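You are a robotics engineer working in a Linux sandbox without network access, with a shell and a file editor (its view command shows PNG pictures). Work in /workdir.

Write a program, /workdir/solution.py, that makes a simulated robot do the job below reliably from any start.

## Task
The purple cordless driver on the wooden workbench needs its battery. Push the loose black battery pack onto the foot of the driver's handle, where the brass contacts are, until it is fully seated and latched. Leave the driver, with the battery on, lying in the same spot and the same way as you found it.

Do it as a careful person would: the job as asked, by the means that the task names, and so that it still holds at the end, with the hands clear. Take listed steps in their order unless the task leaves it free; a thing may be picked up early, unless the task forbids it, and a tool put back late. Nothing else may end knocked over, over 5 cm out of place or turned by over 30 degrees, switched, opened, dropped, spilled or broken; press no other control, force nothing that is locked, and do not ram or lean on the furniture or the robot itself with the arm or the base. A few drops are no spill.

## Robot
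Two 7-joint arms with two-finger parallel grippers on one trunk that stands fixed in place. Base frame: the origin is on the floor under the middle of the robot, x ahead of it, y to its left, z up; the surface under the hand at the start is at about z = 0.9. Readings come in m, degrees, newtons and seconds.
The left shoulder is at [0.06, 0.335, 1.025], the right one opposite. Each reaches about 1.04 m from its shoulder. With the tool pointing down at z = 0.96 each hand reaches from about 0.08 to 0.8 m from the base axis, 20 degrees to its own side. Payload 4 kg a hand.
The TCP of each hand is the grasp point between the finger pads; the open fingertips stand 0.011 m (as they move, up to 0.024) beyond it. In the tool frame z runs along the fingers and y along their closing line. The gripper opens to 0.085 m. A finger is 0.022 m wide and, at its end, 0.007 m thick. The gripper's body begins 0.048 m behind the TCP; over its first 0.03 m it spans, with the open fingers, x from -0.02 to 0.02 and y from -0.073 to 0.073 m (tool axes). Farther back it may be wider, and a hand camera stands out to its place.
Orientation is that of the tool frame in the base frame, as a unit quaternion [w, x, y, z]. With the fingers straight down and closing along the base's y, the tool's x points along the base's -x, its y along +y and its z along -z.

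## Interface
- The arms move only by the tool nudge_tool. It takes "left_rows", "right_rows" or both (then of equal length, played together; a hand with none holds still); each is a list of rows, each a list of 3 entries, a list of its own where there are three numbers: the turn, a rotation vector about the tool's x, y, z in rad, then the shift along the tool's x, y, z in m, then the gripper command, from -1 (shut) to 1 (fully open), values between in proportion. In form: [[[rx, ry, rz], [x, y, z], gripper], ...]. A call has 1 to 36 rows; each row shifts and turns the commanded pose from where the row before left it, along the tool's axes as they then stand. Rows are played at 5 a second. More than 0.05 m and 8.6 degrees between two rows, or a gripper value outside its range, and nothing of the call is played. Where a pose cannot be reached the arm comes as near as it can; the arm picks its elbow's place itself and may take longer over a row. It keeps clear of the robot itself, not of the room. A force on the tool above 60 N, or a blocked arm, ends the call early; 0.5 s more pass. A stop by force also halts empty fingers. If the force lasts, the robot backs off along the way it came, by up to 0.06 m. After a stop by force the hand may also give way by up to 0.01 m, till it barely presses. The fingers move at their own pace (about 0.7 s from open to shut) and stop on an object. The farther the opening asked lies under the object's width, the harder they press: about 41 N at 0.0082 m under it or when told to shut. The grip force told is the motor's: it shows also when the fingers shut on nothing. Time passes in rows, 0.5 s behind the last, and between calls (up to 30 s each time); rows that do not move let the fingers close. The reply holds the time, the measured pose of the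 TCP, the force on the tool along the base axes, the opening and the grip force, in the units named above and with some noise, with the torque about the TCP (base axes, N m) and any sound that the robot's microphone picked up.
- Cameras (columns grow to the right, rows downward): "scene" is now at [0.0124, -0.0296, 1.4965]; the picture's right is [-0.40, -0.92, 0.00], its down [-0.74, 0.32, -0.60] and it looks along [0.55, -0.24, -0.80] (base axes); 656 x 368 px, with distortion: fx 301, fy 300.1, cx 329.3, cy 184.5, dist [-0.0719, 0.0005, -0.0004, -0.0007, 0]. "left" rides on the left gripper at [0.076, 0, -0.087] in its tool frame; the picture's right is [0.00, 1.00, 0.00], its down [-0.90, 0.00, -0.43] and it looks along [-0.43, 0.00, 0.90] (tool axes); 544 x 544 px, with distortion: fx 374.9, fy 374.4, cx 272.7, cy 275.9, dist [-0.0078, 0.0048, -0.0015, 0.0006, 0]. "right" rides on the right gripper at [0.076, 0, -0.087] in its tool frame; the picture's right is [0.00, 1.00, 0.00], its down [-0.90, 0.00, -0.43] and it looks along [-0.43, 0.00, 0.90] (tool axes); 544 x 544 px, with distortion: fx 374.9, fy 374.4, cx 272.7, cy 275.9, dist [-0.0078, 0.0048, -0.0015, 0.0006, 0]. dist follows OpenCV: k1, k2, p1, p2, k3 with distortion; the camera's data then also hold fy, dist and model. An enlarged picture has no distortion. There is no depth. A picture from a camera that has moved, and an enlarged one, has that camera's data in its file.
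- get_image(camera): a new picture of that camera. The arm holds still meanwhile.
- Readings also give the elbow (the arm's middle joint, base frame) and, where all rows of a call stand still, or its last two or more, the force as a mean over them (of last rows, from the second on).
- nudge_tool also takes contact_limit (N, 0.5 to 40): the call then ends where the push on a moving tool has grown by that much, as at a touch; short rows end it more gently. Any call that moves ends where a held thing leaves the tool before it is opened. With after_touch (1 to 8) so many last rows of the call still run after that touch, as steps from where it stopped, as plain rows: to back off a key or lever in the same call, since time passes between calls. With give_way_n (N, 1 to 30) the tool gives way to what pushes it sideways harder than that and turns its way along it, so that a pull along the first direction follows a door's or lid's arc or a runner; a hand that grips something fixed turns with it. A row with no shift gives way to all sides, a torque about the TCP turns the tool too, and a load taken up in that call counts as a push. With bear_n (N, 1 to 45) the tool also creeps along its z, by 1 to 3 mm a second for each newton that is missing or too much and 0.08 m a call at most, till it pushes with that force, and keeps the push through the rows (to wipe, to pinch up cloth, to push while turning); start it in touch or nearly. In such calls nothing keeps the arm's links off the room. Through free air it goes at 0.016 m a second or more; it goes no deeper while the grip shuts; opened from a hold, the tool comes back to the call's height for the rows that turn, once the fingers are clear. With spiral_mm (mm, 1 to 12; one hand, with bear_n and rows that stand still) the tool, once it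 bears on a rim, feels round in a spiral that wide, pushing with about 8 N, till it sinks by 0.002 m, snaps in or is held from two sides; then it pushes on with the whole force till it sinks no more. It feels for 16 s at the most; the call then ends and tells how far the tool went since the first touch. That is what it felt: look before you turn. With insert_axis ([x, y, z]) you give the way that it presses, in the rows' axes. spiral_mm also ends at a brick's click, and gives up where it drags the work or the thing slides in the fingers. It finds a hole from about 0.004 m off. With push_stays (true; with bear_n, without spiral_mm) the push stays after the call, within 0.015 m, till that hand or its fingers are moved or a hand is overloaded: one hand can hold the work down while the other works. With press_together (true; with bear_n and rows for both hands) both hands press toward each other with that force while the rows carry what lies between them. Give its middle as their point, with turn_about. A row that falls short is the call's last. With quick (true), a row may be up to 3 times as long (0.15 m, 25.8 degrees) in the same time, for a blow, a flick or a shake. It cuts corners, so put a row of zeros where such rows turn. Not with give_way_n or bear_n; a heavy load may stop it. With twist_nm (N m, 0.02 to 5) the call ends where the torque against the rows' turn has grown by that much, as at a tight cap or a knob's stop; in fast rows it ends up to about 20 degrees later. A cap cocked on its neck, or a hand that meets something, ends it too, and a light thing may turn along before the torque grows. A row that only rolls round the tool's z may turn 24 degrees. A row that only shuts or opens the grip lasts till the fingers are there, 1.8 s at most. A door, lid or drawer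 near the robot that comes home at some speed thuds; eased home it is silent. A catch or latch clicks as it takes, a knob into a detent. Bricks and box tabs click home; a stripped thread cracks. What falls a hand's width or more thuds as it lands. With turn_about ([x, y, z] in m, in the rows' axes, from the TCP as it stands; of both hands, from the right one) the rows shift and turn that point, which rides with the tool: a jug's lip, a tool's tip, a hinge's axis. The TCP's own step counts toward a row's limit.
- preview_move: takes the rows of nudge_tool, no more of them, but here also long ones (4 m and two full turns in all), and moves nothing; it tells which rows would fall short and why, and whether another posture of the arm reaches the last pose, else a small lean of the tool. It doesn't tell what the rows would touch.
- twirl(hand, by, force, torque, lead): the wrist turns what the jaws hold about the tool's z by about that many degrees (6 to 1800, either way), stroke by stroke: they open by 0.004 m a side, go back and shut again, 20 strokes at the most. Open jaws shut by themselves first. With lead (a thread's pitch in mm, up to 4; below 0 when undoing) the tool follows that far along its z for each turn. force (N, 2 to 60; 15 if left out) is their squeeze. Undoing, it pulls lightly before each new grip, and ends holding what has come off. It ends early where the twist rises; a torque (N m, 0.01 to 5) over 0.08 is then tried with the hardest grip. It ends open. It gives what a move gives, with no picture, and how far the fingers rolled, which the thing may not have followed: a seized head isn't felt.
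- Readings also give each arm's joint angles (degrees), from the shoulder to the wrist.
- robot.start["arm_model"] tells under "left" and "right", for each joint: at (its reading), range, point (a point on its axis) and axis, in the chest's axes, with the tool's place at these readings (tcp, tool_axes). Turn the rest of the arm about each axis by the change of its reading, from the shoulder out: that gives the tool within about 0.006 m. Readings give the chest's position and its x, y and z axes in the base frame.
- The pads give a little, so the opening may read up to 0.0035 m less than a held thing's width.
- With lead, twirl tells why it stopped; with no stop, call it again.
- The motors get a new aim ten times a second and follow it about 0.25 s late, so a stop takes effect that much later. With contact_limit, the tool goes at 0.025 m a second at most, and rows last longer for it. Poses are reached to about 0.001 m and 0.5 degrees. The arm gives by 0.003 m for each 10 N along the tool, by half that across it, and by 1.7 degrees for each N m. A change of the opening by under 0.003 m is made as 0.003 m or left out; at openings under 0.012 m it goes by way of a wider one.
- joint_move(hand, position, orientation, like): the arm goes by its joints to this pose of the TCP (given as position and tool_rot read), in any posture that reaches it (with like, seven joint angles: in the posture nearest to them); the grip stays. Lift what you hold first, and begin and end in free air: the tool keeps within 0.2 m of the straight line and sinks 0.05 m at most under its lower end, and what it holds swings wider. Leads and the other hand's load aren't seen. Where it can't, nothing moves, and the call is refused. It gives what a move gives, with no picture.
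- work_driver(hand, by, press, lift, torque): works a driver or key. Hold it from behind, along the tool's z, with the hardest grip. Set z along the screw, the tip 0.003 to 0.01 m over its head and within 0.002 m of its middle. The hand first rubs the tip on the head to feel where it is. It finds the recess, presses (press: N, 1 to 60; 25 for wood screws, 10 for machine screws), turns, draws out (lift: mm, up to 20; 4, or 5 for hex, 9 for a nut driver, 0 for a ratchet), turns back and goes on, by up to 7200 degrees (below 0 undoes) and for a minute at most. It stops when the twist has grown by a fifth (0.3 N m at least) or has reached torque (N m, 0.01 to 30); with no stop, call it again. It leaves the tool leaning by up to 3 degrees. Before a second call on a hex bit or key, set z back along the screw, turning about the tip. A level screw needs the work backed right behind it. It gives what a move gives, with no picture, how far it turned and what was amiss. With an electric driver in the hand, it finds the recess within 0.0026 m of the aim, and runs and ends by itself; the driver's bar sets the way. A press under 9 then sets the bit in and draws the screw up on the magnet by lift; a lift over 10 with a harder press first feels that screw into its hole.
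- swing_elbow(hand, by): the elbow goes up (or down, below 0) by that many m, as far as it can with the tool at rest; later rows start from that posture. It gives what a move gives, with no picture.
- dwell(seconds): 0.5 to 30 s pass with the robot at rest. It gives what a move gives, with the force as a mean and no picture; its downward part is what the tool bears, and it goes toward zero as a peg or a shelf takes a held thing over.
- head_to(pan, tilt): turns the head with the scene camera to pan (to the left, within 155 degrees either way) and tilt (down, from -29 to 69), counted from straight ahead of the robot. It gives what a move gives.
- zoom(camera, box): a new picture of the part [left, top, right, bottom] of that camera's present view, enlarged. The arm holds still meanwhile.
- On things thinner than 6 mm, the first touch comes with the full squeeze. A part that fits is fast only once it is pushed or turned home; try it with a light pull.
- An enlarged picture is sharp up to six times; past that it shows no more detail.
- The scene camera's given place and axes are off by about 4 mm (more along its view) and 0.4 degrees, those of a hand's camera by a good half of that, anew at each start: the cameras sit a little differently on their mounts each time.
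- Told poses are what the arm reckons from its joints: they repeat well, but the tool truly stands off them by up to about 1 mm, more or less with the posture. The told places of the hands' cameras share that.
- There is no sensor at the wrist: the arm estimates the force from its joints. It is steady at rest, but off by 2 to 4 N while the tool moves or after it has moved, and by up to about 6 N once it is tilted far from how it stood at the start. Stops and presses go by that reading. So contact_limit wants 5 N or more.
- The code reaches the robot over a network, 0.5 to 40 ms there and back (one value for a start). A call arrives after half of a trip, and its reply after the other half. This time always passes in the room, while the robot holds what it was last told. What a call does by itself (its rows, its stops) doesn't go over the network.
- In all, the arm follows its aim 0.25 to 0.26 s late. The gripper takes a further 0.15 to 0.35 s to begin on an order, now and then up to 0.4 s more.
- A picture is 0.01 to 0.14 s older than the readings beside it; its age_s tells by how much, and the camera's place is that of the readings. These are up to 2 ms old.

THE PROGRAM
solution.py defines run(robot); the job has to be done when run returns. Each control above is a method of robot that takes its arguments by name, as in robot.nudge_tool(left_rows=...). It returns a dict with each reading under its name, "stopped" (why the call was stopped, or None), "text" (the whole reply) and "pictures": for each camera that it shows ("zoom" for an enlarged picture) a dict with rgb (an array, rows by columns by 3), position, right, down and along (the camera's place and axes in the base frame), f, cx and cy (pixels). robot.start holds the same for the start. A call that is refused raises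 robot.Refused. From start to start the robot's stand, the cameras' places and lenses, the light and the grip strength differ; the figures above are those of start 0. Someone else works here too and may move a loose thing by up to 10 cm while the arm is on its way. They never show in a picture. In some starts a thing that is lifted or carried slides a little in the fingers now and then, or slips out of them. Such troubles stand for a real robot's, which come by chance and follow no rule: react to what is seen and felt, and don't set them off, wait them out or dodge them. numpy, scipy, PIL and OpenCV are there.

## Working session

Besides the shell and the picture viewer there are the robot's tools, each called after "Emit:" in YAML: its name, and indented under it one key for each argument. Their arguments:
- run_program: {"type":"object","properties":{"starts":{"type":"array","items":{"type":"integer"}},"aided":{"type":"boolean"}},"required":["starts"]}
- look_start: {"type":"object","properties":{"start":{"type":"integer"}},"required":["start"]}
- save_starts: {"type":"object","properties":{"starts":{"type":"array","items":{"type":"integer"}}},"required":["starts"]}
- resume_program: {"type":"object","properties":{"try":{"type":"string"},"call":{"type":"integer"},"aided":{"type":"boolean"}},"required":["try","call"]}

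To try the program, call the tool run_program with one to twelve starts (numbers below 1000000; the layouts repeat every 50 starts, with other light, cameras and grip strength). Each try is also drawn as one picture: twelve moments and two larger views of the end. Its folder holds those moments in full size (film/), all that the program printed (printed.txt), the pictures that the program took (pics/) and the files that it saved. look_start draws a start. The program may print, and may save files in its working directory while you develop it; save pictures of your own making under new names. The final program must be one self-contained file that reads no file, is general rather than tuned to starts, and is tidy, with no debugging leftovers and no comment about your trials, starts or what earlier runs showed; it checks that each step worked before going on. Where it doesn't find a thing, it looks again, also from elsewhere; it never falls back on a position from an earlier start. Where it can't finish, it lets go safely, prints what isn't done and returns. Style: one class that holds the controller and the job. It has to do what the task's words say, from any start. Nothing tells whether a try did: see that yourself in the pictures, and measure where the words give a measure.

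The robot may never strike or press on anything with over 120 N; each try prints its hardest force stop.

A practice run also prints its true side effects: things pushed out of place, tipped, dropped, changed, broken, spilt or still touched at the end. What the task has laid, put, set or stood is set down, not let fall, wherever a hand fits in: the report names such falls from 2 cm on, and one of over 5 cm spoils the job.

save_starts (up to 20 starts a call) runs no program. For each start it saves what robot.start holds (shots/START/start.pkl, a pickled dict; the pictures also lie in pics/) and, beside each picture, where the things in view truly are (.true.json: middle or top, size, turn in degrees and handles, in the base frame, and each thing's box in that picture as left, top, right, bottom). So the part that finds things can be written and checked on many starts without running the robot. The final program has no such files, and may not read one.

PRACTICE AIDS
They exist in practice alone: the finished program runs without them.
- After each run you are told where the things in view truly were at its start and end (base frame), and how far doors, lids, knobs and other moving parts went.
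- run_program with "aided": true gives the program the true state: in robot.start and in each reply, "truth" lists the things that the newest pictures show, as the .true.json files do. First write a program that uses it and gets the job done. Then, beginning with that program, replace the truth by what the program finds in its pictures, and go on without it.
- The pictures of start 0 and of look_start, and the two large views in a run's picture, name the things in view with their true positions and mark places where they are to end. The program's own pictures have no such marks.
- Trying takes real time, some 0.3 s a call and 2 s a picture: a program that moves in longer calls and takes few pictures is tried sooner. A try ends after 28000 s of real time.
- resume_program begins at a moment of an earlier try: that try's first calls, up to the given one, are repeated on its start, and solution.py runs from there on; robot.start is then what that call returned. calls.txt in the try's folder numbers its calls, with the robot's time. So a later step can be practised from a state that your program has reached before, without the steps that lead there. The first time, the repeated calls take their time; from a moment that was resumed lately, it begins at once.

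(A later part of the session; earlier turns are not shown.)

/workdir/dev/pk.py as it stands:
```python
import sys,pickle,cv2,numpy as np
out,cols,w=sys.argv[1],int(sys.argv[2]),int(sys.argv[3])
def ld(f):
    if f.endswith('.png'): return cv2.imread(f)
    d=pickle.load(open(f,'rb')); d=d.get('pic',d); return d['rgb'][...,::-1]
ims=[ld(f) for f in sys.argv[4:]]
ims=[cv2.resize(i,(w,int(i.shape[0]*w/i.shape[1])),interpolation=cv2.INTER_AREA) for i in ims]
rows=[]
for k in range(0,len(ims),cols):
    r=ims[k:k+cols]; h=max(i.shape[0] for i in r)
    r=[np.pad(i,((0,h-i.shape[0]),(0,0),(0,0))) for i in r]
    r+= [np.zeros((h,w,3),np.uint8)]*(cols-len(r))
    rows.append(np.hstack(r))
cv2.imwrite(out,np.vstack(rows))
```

View /tmp/a.png

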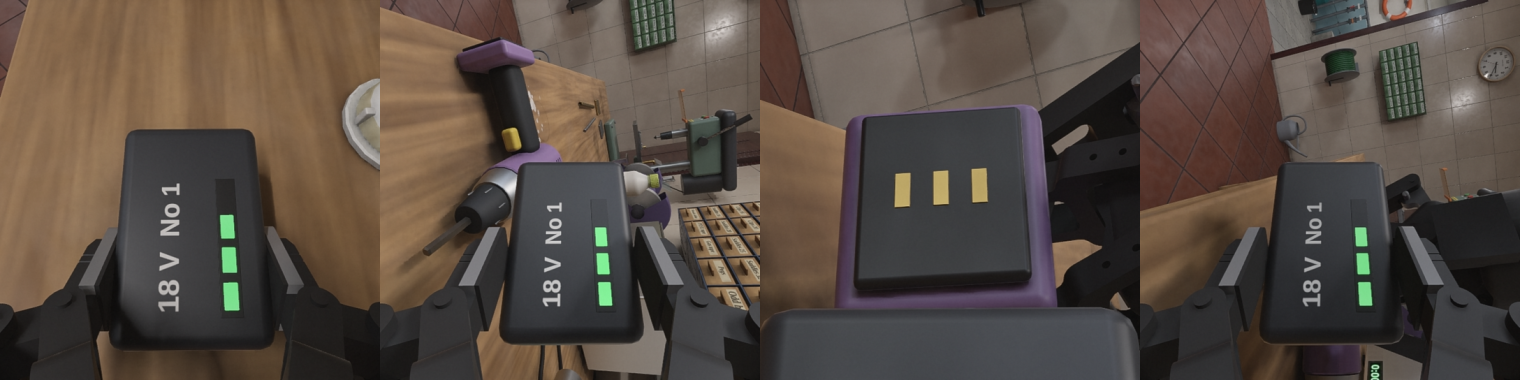

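```bash
cd /workdir && for s in 3 9 10; do echo "== $s"; grep -v '^      \(fit\|F\)' runs/035_start$s/log.txt | awk '/find_held_pack None/{f=1} f' | grep -v 'zoom scene\| l \[\|find_pack None\|find_driver' | sed 's/(.cor., [^)]*), //; s/array//' | sed -n 7,36p | cut -c1-135; done
```

```text
== 3
#41 63.3 r [0.4197, -0.4003, 1.1499] g74.9 F[2, 1, 0] q[-18, 8, -8, 80, 1, 93, 84]  
    find_tumbled_pack (([ 0.7609, -0.2244,  0.9218]), 40.3)
#70 81.8 r [0.4201, -0.4001, 1.1497] g85.1 F[2, 1, -1] q[-18, 8, -8, 79, 1, 93, 84]  
#71 84.8 r [0.7716, -0.2143, 1.0854] g85.1 F[2, -1, 1] q[17, 48, 31, 32, -26, 84, 40]  
#72 85.7 r [0.7276, -0.223, 1.0785] g85.1 F[1, 0, 0] q[22, 39, 32, 52, -23, 74, 43]  
  #74 zoom right [('bat', [0.756, -0.22, 0.925], 45.0, 176)]
    find_tumbled_pack (([ 0.7577, -0.2187,  0.9225]), 44.6)
#75 91.1 r [0.7432, -0.2119, 1.0016] g85.1 F[2, -1, 0] q[23, 43, 31, 59, -25, 64, 48]  
  #77 zoom right [('bat', [0.756, -0.22, 0.925], 45.0, 176)]
    find_tumbled_pack (([ 0.7577, -0.219 ,  0.9228]), 44.4)
#78 93.6 r [0.7434, -0.2123, 1.0019] g85.1 F[2, 0, 0] q[23, 43, 31, 59, -25, 64, 48]  
#79 97.1 r [0.7676, -0.2091, 0.9352] g85.1 F[2, 0, -1] q[22, 49, 28, 59, -27, 57, 49]  
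#80 98.9 r [0.7672, -0.2082, 0.9354] g64.1 F[1, -1, -2] q[22, 49, 28, 59, -27, 57, 49]  
#81 100.2 r [0.7671, -0.2081, 1.0143] g64.1 F[1, 0, -3] q[21, 46, 31, 49, -26, 69, 46]  
#82 106.8 r [0.5247, -0.1955, 1.0158] g64.1 F[0, 1, -4] q[36, 29, 13, 77, 14, 80, -73]  
#83 108.0 r [0.5242, -0.1961, 0.9628] g64.1 F[0, 1, -4] q[36, 31, 13, 84, 13, 71, -75]  
#84 109.9 r [0.5251, -0.1958, 0.9348] g64.1 F[2, 0, 0] q[36, 33, 13, 86, 13, 67, -75]  
#85 111.0 r [0.5251, -0.1957, 0.9336] g77.9 F[0, 1, -1] q[36, 33, 13, 86, 14, 66, -76]  
#86 112.9 r [0.5175, -0.1617, 1.028] g77.9 F[0, 1, 0] q[39, 30, 13, 74, 13, 83, -75]  
#87 121.6 r [0.42, -0.4002, 1.1504] g77.9 F[3, 0, -1] q[-12, 7, -1, 79, 0, 93, 84]  
    find_tumbled_pack (([ 0.5107, -0.1871,  0.9212]), 133.5)
#112 137.8 r [0.42, -0.4002, 1.1503] g85.1 F[3, 0, -1] q[-12, 7, -1, 79, 0, 93, 84]  
#113 140.3 r [0.5002, -0.1756, 1.0805] g85.1 F[2, -1, 0] q[26, 21, 11, 74, -4, 86, 118]  
#114 141.0 r [0.5002, -0.177, 1.0805] g85.1 F[2, -1, -1] q[26, 21, 10, 74, -4, 85, 118]  
  #116 zoom right []
    find_tumbled_pack (([ 0.5102, -0.1825,  0.9199]), 133.7)
#117 146.5 r [0.5006, -0.1723, 0.9982] g85.1 F[1, 0, -2] q[26, 24, 9, 85, -4, 72, 118]  
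  #119 zoom right []
    find_tumbled_pack (([ 0.5104, -0.183 ,  0.9201]), 133.8)
#120 149.0 r [0.5003, -0.1738, 0.9983] g85.1 F[1, -1, -2] q[25, 24, 9, 86, -4, 71, 118]  
== 9
#106 144.2 r [0.4199, -0.3998, 1.1502] g74.4 F[-1, -1, 0] q[-17, 8, -7, 79, 1, 93, 83]  
    find_tumbled_pack (([ 0.5666, -0.0787,  0.9299]), 107.9)
#135 163.6 r [0.42, -0.3996, 1.15] g85.2 F[-1, -1, 0] q[-17, 8, -7, 79, 1, 93, 83]  
#136 173.3 r [0.5666, -0.078, 1.098] g85.2 F[0, -1, 0] q[31, 37, 13, 44, -8, 99, -94]  
#137 174.0 r [0.5665, -0.0793, 1.0984] g85.2 F[0, 0, 0] q[32, 37, 14, 45, -8, 99, -94]  
  #139 zoom right [('bat', [0.562, -0.072, 0.93], 108.0, 90)]
    find_tumbled_pack None
#140 177.3 r [0.5649, -0.0797, 1.1761] g85.2 F[-1, 0, -1] q[27, 42, 4, 20, -3, 118, -98]  
  #142 zoom right [('bat', [0.562, -0.072, 0.93], 108.0, 90)]
    find_tumbled_pack None
#145 190.5 r [0.4203, -0.3998, 1.1506] g85.2 F[0, 0, 0] q[-16, 7, -5, 79, 1, 93, 84]  
    find_tumbled_pack (([ 0.5666, -0.0787,  0.93  ]), 107.7)
#174 209.4 r [0.4203, -0.3998, 1.1506] g85.2 F[0, 0, 0] q[-16, 8, -5, 79, 1, 93, 84]  
#175 219.1 r [0.5664, -0.0786, 1.0982] g85.2 F[0, 0, 0] q[32, 37, 14, 44, -8, 100, -94]  
#176 219.9 r [0.5663, -0.0786, 1.0986] g85.2 F[-1, 0, 0] q[32, 37, 14, 45, -8, 99, -94]  
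  #178 zoom right [('bat', [0.562, -0.072, 0.93], 108.0, 90)]
    find_tumbled_pack (([ 0.6515, -0.0657,  0.9305]), 134.7)
#179 226.7 r [0.6435, -0.0695, 1.0182] g85.2 F[0, 0, 1] q[27, 42, 8, 50, -6, 80, -67]  
  #181 zoom right [('bat', [0.562, -0.072, 0.93], 108.0, 90)]
    find_tumbled_pack None
#182 230.9 r [0.6268, -0.0768, 1.1729] g85.2 F[0, 1, 0] q[24, 50, 7, 4, -7, 118, -69]  
  #184 zoom right [('bat', [0.562, -0.072, 0.93], 108.0, 90)]
    find_tumbled_pack None
#187 242.7 r [0.4198, -0.4003, 1.1502] g85.2 F[0, 0, 1] q[-15, 8, -5, 79, 0, 93, 84]  
    find_tumbled_pack (([ 0.5666, -0.0786,  0.93  ]), 107.8)
#216 261.7 r [0.4198, -0.4002, 1.1501] g85.2 F[0, 0, 1] q[-15, 8, -5, 79, 0, 94, 84]  
#217 271.4 r [0.5667, -0.0786, 1.0979] g85.2 F[0, 0, 1] q[31, 38, 12, 44, -8, 99, -94]  
#218 272.3 r [0.5666, -0.0787, 1.0984] g85.2 F[0, -1, 1] q[31, 37, 12, 45, -7, 98, -94]  
  #220 zoom right [('bat', [0.562, -0.072, 0.93], 108.0, 90)]
    find_tumbled_pack None
== 10
#41 67.7 r [0.4198, -0.4006, 1.1502] g74.5 F[2, -1, -2] q[-16, 7, -6, 80, 0, 93, 84]  
    find_pack (([ 0.6973, -0.2222,  0.921 ]), 113.0)
#50 73.1 r [0.4199, -0.4003, 1.15] g85.3 F[2, -1, -2] q[-16, 7, -6, 80, 0, 93, 84]  
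#51 77.6 r [0.6464, -0.3644, 1.0478] g85.3 F[2, 0, -2] q[-28, 69, -66, 17, 15, 118, 92]  
#54 82.5 r [0.4192, -0.4002, 1.1506] g85.3 F[1, 0, 0] q[-16, 7, -5, 79, 1, 93, 84]  
    find_pack (([ 0.6974, -0.2221,  0.921 ]), 113.2)
#63 87.6 r [0.4195, -0.4, 1.1504] g85.3 F[1, 1, 0] q[-16, 8, -5, 79, 1, 93, 84]  
#64 92.0 r [0.6473, -0.3633, 1.051] g85.3 F[3, -2, -2] q[-27, 67, -60, 17, 9, 117, 94]  
#67 96.9 r [0.4199, -0.4001, 1.1506] g85.3 F[1, -1, -1] q[-16, 8, -5, 79, 0, 93, 84]  
    find_pack (([ 0.6974, -0.222 ,  0.921 ]), 113.3)
#76 102.0 r [0.4202, -0.4, 1.1504] g85.3 F[1, -1, -2] q[-16, 8, -5, 79, 0, 93, 84]  
#77 104.8 r [0.6353, -0.366, 1.0552] g85.3 F[2, -1, -3] q[-25, 61, -28, 22, -16, 117, 99]  
#80 109.5 r [0.42, -0.4004, 1.1508] g85.3 F[-1, -2, -1] q[-18, 8, -8, 79, 1, 93, 83]  
    find_pack (([ 0.6973, -0.2221,  0.921 ]), 113.0)
#89 114.6 r [0.42, -0.4002, 1.1505] g85.3 F[-1, -1, -1] q[-18, 8, -8, 79, 1, 93, 83]  
#90 118.9 r [0.6458, -0.3625, 1.0491] g85.3 F[1, -2, -2] q[-26, 66, -42, 18, -7, 118, 97]  
```

```bash
cd /workdir && for s in 3; do grep -v '^      \(fit\|F\)' runs/035_start$s/log.txt | awk '/^#120 /{f=1} f' | grep -v 'zoom scene\| l \[\|find_pack None\|find_driver' | sed 's/(.cor., [^)]*), //; s/array//' | sed -n 1,24p | cut -c1-135; done; python dev/pk.py /tmp/a.png 4 380 $(grep 'zoom right' runs/035_start3/log.txt | sed -n 9,10p | sed 's/ *#\([0-9]*\) .*/runs\/035_start3\/z\1.pkl/') runs/035_start9/z139.pkl runs/035_start9/z134.pkl && echo ok
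```

```text
#120 149.0 r [0.5003, -0.1738, 0.9983] g85.1 F[1, -1, -2] q[25, 24, 9, 86, -4, 71, 118]  
#121 152.5 r [0.5001, -0.1729, 0.928] g85.1 F[1, 0, -2] q[26, 28, 10, 93, -5, 60, 119]  
#122 154.3 r [0.5, -0.1729, 0.9285] g59.9 F[2, -1, 0] q[26, 28, 10, 93, -5, 60, 119]  
#123 155.6 r [0.4999, -0.1738, 1.008] g59.9 F[0, 0, -3] q[25, 23, 9, 84, -4, 73, 118]  
#124 165.2 r [0.5247, -0.1959, 1.0088] g59.9 F[1, -1, -4] q[20, 26, 5, 80, -2, 74, -59]  
#125 168.6 r [0.5226, -0.1941, 0.9694] g59.9 F[1, 1, 3] q[-18, 75, -41, 44, -21, 117, -61]  
#126 169.7 r [0.5225, -0.1942, 0.9672] g59.9 F[2, -2, -4] q[-18, 75, -41, 44, -21, 116, -60] stopped in row 3 (right hand): the force o
#127 170.8 r [0.5224, -0.193, 0.9676] g74.3 F[2, 1, -1] q[-18, 75, -41, 44, -21, 116, -60]  
#128 172.2 r [0.5329, -0.2053, 0.9715] g74.3 F[2, 0, -2] q[-22, 83, -70, 39, 0, 117, -74]  
#130 174.2 r [0.5328, -0.2049, 0.9713] g85.1 F[2, 0, -2] q[-22, 83, -70, 39, 0, 117, -74]  
#131 174.9 r [0.5342, -0.2058, 0.9711] g85.1 F[3, 0, -2] q[-22, 83, -70, 38, 0, 118, -74]  
#133 184.2 r [0.4197, -0.4001, 1.1497] g85.1 F[2, 0, 0] q[-18, 7, -8, 80, 1, 93, 84]  
    find_tumbled_pack None
    find_tumbled_pack None
    find_tumbled_pack None
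    find_tumbled_pack (([ 0.5317, -0.1966,  0.9456]), -87.1)
#174 211.8 r [0.4198, -0.3999, 1.1496] g85.1 F[1, 0, 0] q[-18, 7, -8, 80, 1, 93, 84]  
#175 214.3 r [0.5318, -0.1958, 1.1284] g85.1 F[1, 0, -2] q[25, 25, 16, 60, -7, 96, 101]  
#176 215.0 r [0.5318, -0.1979, 1.1296] g85.1 F[3, -1, 0] q[24, 25, 16, 60, -7, 96, 101]  
  #178 zoom right [('bat', [0.519, -0.194, 0.945], 129.0, 90)]
    find_tumbled_pack (([ 0.5173, -0.1912,  0.9442]), -14.4)
#179 220.4 r [0.5172, -0.1915, 1.0472] g85.1 F[2, 0, -2] q[36, 25, 31, 77, -12, 81, 33]  
  #181 zoom right [('bat', [0.519, -0.194, 0.945], 129.0, 90)]
    find_tumbled_pack None
ok
```

```bash
cd /workdir; wc -l dev/main.py; sed -n 1,330p dev/main.py
```

```text
847 dev/main.py
"""Pushes the battery pack onto the foot of the cordless driver.

The right hand fetches the pack. The left hand takes the driver by its handle and raises the foot a little,
while the driver's head stays on the bench. The right camera measures both the pack and the foot, the hands
press them together until the latch snaps, and the driver is laid back where it was.
"""
import itertools

import cv2
import numpy as np
from scipy.ndimage import gaussian_filter1d, map_coordinates
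from scipy.optimize import least_squares
from scipy.spatial.transform import Rotation

UP = np.array([0.0, 0.0, 1.0])
BENCH_Z = 0.9
FULL_GAP = 0.085
ARM_REACH = 0.722

# A part is a rounded box: (colour, centre, size, radius of its edges).
# The pack's axes: from its middle, x toward the release tabs, z out of the label.
PACK_SIZE = np.array([0.09, 0.06, 0.042])
LAMPS = [(-0.0148 + 0.0126 * k, -0.0143, 0.0219) for k in (-1, 0, 1)]
PACK = [("black", (0, 0, 0), PACK_SIZE, 0.0054)] + [("green", lamp, (0.0095, 0.0055, 0), 0) for lamp in LAMPS]

# The driver's axes: from the middle contact, x toward the chuck, z up the handle; y points down as it lies.
DRIVER_RADIUS = 0.028
HANDLE_WIDTH = 0.04
HEAD_AXIS = np.array([0.0, 0.0, 0.142])
TRIGGER = (0.0212, 0, 0.0957)
CONTACTS = [("brass", (0, 0.01 * k, 0), (0.0121, 0.0041, 0), 0) for k in (-1, 0, 1)]
FOOT = [("purple", (0, 0, 0.0123), (0.075, 0.056, 0.016), 0.005),
        ("plate", (0, 0, 0.0018), (0.06, 0.044, 0.003), 0.0015)] + CONTACTS
DRIVER = [FOOT[0],
          ("black", (-0.008, 0, 0.067), (HANDLE_WIDTH, 0.029, 0.1), 0.0104),
          ("yellow", TRIGGER, (0.0154, 0.0147, 0.0233), 0.004),
          ("purple", (0.007, 0, HEAD_AXIS[2]), (0.17, 0.056, 0.056), DRIVER_RADIUS)]


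class Trouble(Exception):
    """A step did not work."""


def unit(vector):
    return np.asarray(vector, float) / np.linalg.norm(vector)


def bearing(vector):
    return np.arctan2(vector[1], vector[0])


def pose_of(point, z, x):
    """The pose at a point with the given z axis, and with its x axis as near to x as can be."""
    z = unit(z)
    x = unit(np.asarray(x, float) - z * np.dot(x, z))
    pose = np.eye(4)
    pose[:3] = np.column_stack([x, np.cross(z, x), z, point])
    return pose


def shift(vector):
    pose = np.eye(4)
    pose[:3, 3] = vector
    return pose


def turn(rotvec, about=(0.0, 0.0, 0.0)):
    pose = np.eye(4)
    pose[:3, :3] = Rotation.from_rotvec(rotvec).as_matrix()
    pose[:3, 3] = about - pose[:3, :3] @ about
    return pose


def inverse(pose):
    return np.linalg.inv(pose)


def place(pose, points):
    return np.asarray(points) @ pose[:3, :3].T + pose[:3, 3]


def between(a, b):
    """The shift and the rotation vector from pose a to pose b, in a's axes."""
    step = inverse(a) @ b
    return step[:3, 3], Rotation.from_matrix(step[:3, :3]).as_rotvec()


def close_to(a, b, distance, degrees):
    offset, rotvec = between(a, b)
    return np.linalg.norm(offset) < distance and np.linalg.norm(rotvec) < np.radians(degrees)


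def lattice(xs, ys, zs):
    return np.array(list(itertools.product(xs, ys, zs)), float)


SEATED = pose_of((0, 0, -PACK_SIZE[2] / 2), (0, 0, -1), (-1, 0, 0))


def project(picture, points):
    """The pixels of base-frame points in an enlarged picture."""
    rays = np.asarray(points) - picture["position"]
    scale = picture["f"] / np.maximum(rays @ picture["along"], 1e-3)
    return np.stack([scale * (rays @ picture["right"]) + picture["cx"],
                     scale * (rays @ picture["down"]) + picture["cy"]], axis=-1)


def on_plane(picture, pixel, point, normal):
    """Where a pixel's line of sight meets a plane."""
    ray = (picture["along"] * picture["f"] + picture["right"] * (pixel[0] - picture["cx"])
           + picture["down"] * (pixel[1] - picture["cy"]))
    return picture["position"] + ray * np.dot(point - picture["position"], normal) / np.dot(ray, normal)


def channels(picture):
    return cv2.GaussianBlur(picture["rgb"].astype(np.float32), (0, 0), 0.8).transpose(2, 0, 1)


def colour_masks(picture):
    r, g, b = channels(picture)
    level = np.maximum(np.maximum(r, g), b) + 12
    black = (r < 0.68 * np.percentile(r, 75)) & (np.abs(r - b) < 0.3 * level)
    purple = np.minimum(b - g, (r + b) / 2 - g) > 0.08 * level
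    green = (g - np.maximum(r, b) > 0.08 * level) & (g > 140)
    return {"purple": purple, "not purple": ~purple, "black": black, "not black": ~black,
            "green": green, "not green": ~green, "yellow": (2 * g - r - b > 0.25 * level) & (r > 0.85 * g)}


def contrast_maps(picture):
    """For each colour, a map that is higher on it than on what lies round it."""
    r, g, b = channels(picture)
    return {"purple": b - g + 0.1 * r, "green": g - 0.5 * (r + b), "brass": r - b,
            "yellow": g - b, "black": 0.4 * b - r, "plate": g - 2 * b}


def blobs(mask):
    """The middles of a mask's largest patches."""
    count, _, stats, middles = cv2.connectedComponentsWithStats(mask.astype(np.uint8))
    order = sorted(range(1, count), key=lambda k: -stats[k, cv2.CC_STAT_AREA])
    return [middles[k] for k in order[:25] if stats[k, cv2.CC_STAT_AREA] >= 3]


def likeness(picture, masks, poses, marks):
    """For each pose, how well the picture shows the marks: (colour, points in the thing's axes)."""
    height, width = picture["rgb"].shape[:2]
    score = np.ones(len(poses))
    for colour, points in marks:
        seen = np.einsum("nij,kj->nki", poses[:, :3, :3], np.asarray(points)) + poses[:, None, :3, 3]
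        u, v = np.rint(project(picture, seen)).astype(int).transpose(2, 0, 1)
        inside = (u >= 0) & (u < width) & (v >= 0) & (v < height)
        hits = masks[colour][np.clip(v, 0, height - 1), np.clip(u, 0, width - 1)]
        score *= np.where(inside, hits, 0.5).mean(axis=1)
    return score


def search(picture, lying, colour, anchors, marks, width=0.0):
    """Tries a lying thing at every turn round each patch of its telling colour that is at least width (m) across.

    Returns the likeliest pose, or None."""
    masks = colour_masks(picture)
    across = 1 + int(width * picture["f"] * picture["along"][2] / (BENCH_Z - picture["position"][2]))
    patches = cv2.morphologyEx(masks[colour].astype(np.uint8), cv2.MORPH_CLOSE, np.ones((1 + across // 3,) * 2))
    patches = cv2.morphologyEx(patches, cv2.MORPH_OPEN, np.ones((across, across)))
    turned = np.array([turn(UP * angle) @ lying for angle in np.radians(np.arange(0, 360, 4))])
    best, best_score = None, 0.25
    for pixel, anchor in itertools.product(blobs(patches), anchors):
        spot = on_plane(picture, pixel, place(lying, anchor), UP)
        poses = turned.copy()
        poses[:, :3, 3] = spot - turned[:, :3, :3] @ anchor
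        scores = likeness(picture, masks, poses, marks)
        if scores.max() > best_score:
            tied = np.flatnonzero(scores > scores.max() - 0.02)
            facing = poses[tied, :3, 0]
            best, best_score = poses[tied[np.argmax(facing @ facing.mean(axis=0))]], scores.max()
    return best


def outline(parts, eye):
    """Points on the parts' outlines as seen from eye, the outward and the running direction there, and the colour."""
    rows = []
    for colour, centre, size, radius in parts:
        core = np.maximum(np.asarray(size) / 2 - radius, 0.0)
        for axis, side_i, side_j in itertools.product(np.flatnonzero(core > 1e-4), (-1, 1), (-1, 1)):
            along, across_i, across_j = np.roll(np.eye(3), -axis, axis=0) * [[1], [side_i], [side_j]]
            edge = centre + core * (across_i + across_j)
            sight = np.array([across_i, across_j]) @ (eye - edge)
            slant = np.arccos(min(1.0, radius / np.linalg.norm(sight)))
            for angle in np.arctan2(sight[1], sight[0]) + np.array([-slant, slant]):
                if np.cos(angle) > 0 and np.sin(angle) > 0:
                    outward = np.cos(angle) * across_i + np.sin(angle) * across_j
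                    stations = np.linspace(-0.8, 0.8, max(4, int(core[axis] / 0.001))) * core[axis]
                    rows += [(edge + radius * outward + t * along, outward, along, colour) for t in stations]
    return [np.array(column) for column in zip(*rows)]


def find_edges(picture, maps, pose, parts, reach):
    """Looks across the expected outline, reach (m) to each side, for where the parts' colours end."""
    eye = place(inverse(pose), picture["position"])
    points, outward, along, colours = outline(parts, eye)
    pixels = project(picture, place(pose, points))
    tangents = project(picture, place(pose, points + 1e-4 * along)) - pixels
    tangents /= np.linalg.norm(tangents, axis=1, keepdims=True) + 1e-12
    normals = tangents[:, ::-1] * [1, -1]
    outside = project(picture, place(pose, points + 1e-4 * outward)) - pixels
    normals *= np.sign(np.sum(normals * outside, axis=1, keepdims=True))
    scale = picture["f"] / np.linalg.norm(eye - points.mean(axis=0))
    half = int(max(3, reach * scale)) + 3
    offsets = np.arange(-half, half + 1)
    grid = (pixels[:, None, None] + offsets[:, None, None] * normals[:, None, None]
            + np.arange(-2, 3)[:, None] * tangents[:, None, None])
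    drop = np.zeros((len(points), len(offsets)))
    for colour in set(colours):
        mine = colours == colour
        profile = map_coordinates(maps[colour], [grid[mine, ..., 1], grid[mine, ..., 0]], order=1, mode="nearest")
        drop[mine] = -gaussian_filter1d(profile.mean(axis=2), 1.0, axis=1, order=1)
    best = 2 + np.argmax(drop[:, 2:-2], axis=1)
    before, peak, after = (drop[np.arange(len(points)), best + k] for k in (-1, 0, 1))
    found = offsets[best] + 0.5 * (after - before) / np.maximum(2 * peak - before - after, 1e-6)
    height, width = picture["rgb"].shape[:2]
    in_view = ((pixels > 3) & (pixels < [width - 4, height - 4])).all(axis=1)
    good = in_view & (peak > 1.2) & (peak >= before) & (peak >= after)
    return points[good], (pixels + found[:, None] * normals)[good], normals[good], scale, in_view.sum()


def fit_outline(picture, pose, parts, doubt, reaches, start=None):
    """Refines a pose that may be off by doubt (m along its axes, then degrees about them).

    Returns the pose and the share of the outline in view that the picture bears out."""
    maps = contrast_maps(picture)
    doubt = np.concatenate([doubt[:3], np.radians(doubt[3:])])
    state = np.zeros(6) if start is None else np.concatenate(between(pose, start)) / doubt

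    def posed(values):
        return pose @ shift(values[:3] * doubt[:3]) @ turn(values[3:] * doubt[3:])

    def misses(values):
        return np.sum((project(picture, place(posed(values), points)) - pixels) * normals, axis=1)

    def costs(values):
        miss = misses(values) / max(0.6, 0.12 * reach * scale)
        return np.concatenate([np.sign(miss) * np.sqrt(np.log1p(miss * miss)), values])

    for reach in reaches:
        points, pixels, normals, scale, in_view = find_edges(picture, maps, posed(state), parts, reach)
        if len(points) < 20:
            return pose, 0.0
        state = least_squares(costs, state, max_nfev=25).x
    return posed(state), np.sum(np.abs(misses(state)) < max(1.5, 0.0004 * scale)) / in_view


def onto_bench(picture, pose, height):
    """Moves a pose along the camera's view, the way its place is least sure, till it has this height over the bench."""
    return shift(picture["along"] * (BENCH_Z + height - pose[2, 3]) / picture["along"][2]) @ pose


def find_pack(picture):
    """The pose of the pack where it lies label up on the bench, or None."""
    lying = shift(UP * (BENCH_Z + PACK_SIZE[2] / 2))
    marks = [("green", LAMPS),
             ("black", lattice((-0.037, 0.012, 0.025, 0.037), (-0.022, -0.003, 0.022), [0.021])),
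             ("not black", np.vstack([lattice((-0.08, 0.08), (-0.02, 0, 0.02), [0]),
                                      lattice((-0.03, 0, 0.03), (-0.065, 0.065), [0])]))]
    pose = search(picture, lying, "green", LAMPS, marks)
    if pose is None:
        return None
    pose, share = fit_outline(picture, pose, PACK, (0.005, 0.005, 0.003, 0.05, 0.05, 5), (0.006, 0.003, 0.0015, 0.001))
    return onto_bench(picture, pose, PACK_SIZE[2] / 2) if share > 0.6 else None


def find_tumbled_pack(picture, like=None):
    """The pose of the pack where it lies on a side, an end or its label, or None.

    The label is where it is on the pose like, else where the lamps show, else on the face that is turned away."""
    masks = colour_masks(picture)
    fits = []
    for axis in range(3):
        lying = shift(UP * (BENCH_Z + PACK_SIZE[axis] / 2))
        lying[:3, :3] = np.roll(np.eye(3), 2 - axis, axis=0)
        inside = lattice(*np.outer(PACK_SIZE, (-0.4, 0, 0.4)))
        ring = np.roll(lattice((-1, 0, 1), (-1, 0, 1), [0]), axis + 1, axis=1) * (PACK_SIZE / 2 + 0.035)
        marks = [("black", inside), ("not black", ring[ring.any(axis=1)])]
        guess = search(picture, lying, "black", [np.zeros(3)], marks, width=0.02)
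        if guess is None:
            continue
        upright = np.arange(3) == axis
        doubt = np.concatenate([np.where(upright, 0.0005, 0.01), np.where(upright, 15, 0.2)])
        for angle in np.radians((-30, -15, 0, 15, 30)):
            pose, _ = fit_outline(picture, turn(UP * angle, guess[:3, 3]) @ guess, PACK[:1], doubt, (0.01, 0.005, 0.003))
            rim, outward, _, _ = outline(PACK[:1], place(inverse(pose), picture["position"]))
            marks = [("black", rim - 0.002 * outward), ("not black", rim + 0.003 * outward)]
            fits.append((likeness(picture, masks, pose[None], marks)[0], pose))
    score, pose = max(fits, key=lambda fit: fit[0], default=(0, None))
    if score < 0.6:
        return None
    flips = np.array([pose] + [pose @ turn(np.pi * axis) for axis in np.eye(3)])
    if like is not None and abs(like[2, :3] @ pose[2, :3]) > 0.7:
        return min(flips, key=lambda flip: np.linalg.norm(between(like, flip)[1]))
    lit = likeness(picture, masks, flips, [("green", LAMPS)])
    return flips[np.argmax(lit if lit.max() > 0.5 else flips[:, :3, 2] @ (pose[:3, 3] - picture["position"]))]


def find_driver(picture):
    """The pose of the driver where it lies on its side on the bench, or None."""
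    lying = pose_of(UP * (BENCH_Z + DRIVER_RADIUS), (0, 1, 0), (1, 0, 0))
    marks = [("purple", lattice((-0.04, -0.02, 0, 0.02, 0.04, 0.055), [-0.01], (0.13, 0.152))),
             ("purple", lattice((-0.025, -0.012, 0, 0.012, 0.025), [-0.026], [0.012])),
             ("black", lattice((-0.018, 0), [-0.012], (0.06, 0.08, 0.1))),
             ("not purple", lattice((-0.09, 0.1), [0], (0.03, 0.08, 0.142)))]
    pose = search(picture, lying, "yellow", [TRIGGER], marks)
    if pose is None:
        return None
    pose, share = fit_outline(picture, pose, DRIVER, (0.005, 0.003, 0.005, 0.05, 5, 0.05), (0.008, 0.004, 0.002, 0.001))
    return onto_bench(picture, pose, DRIVER_RADIUS) if share > 0.4 else None


def find_held_pack(picture, expected):
    """The pose of the pack between the fingers, where it may have slid or swung from the expected one, or None."""
    masks = colour_masks(picture)
    guesses = []
    for pixel, sink, swing in itertools.product(blobs(masks["green"])[:5], np.arange(-0.032, 0.013, 0.004),
                                                np.radians(np.arange(-40, 41, 5))):
        guess = expected @ shift((0, 0, sink)) @ turn((0, swing, 0))
        lamp = place(guess, LAMPS[1])
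        guess = shift(on_plane(picture, pixel, lamp, guess[:3, 2]) - lamp) @ guess
        if abs(between(expected, guess)[0][1]) < 0.005:
            guesses.append(guess)
    if not guesses:
        return None
    lit = lattice((-0.0043, 0, 0.0043), (-0.0024, 0, 0.0024), [0])
    dark = np.vstack([lattice((-0.0053, 0.0053), (-0.002, 0, 0.002), [0]), lattice((-0.004, 0.004), (-0.0032, 0.0032), [0])])
```

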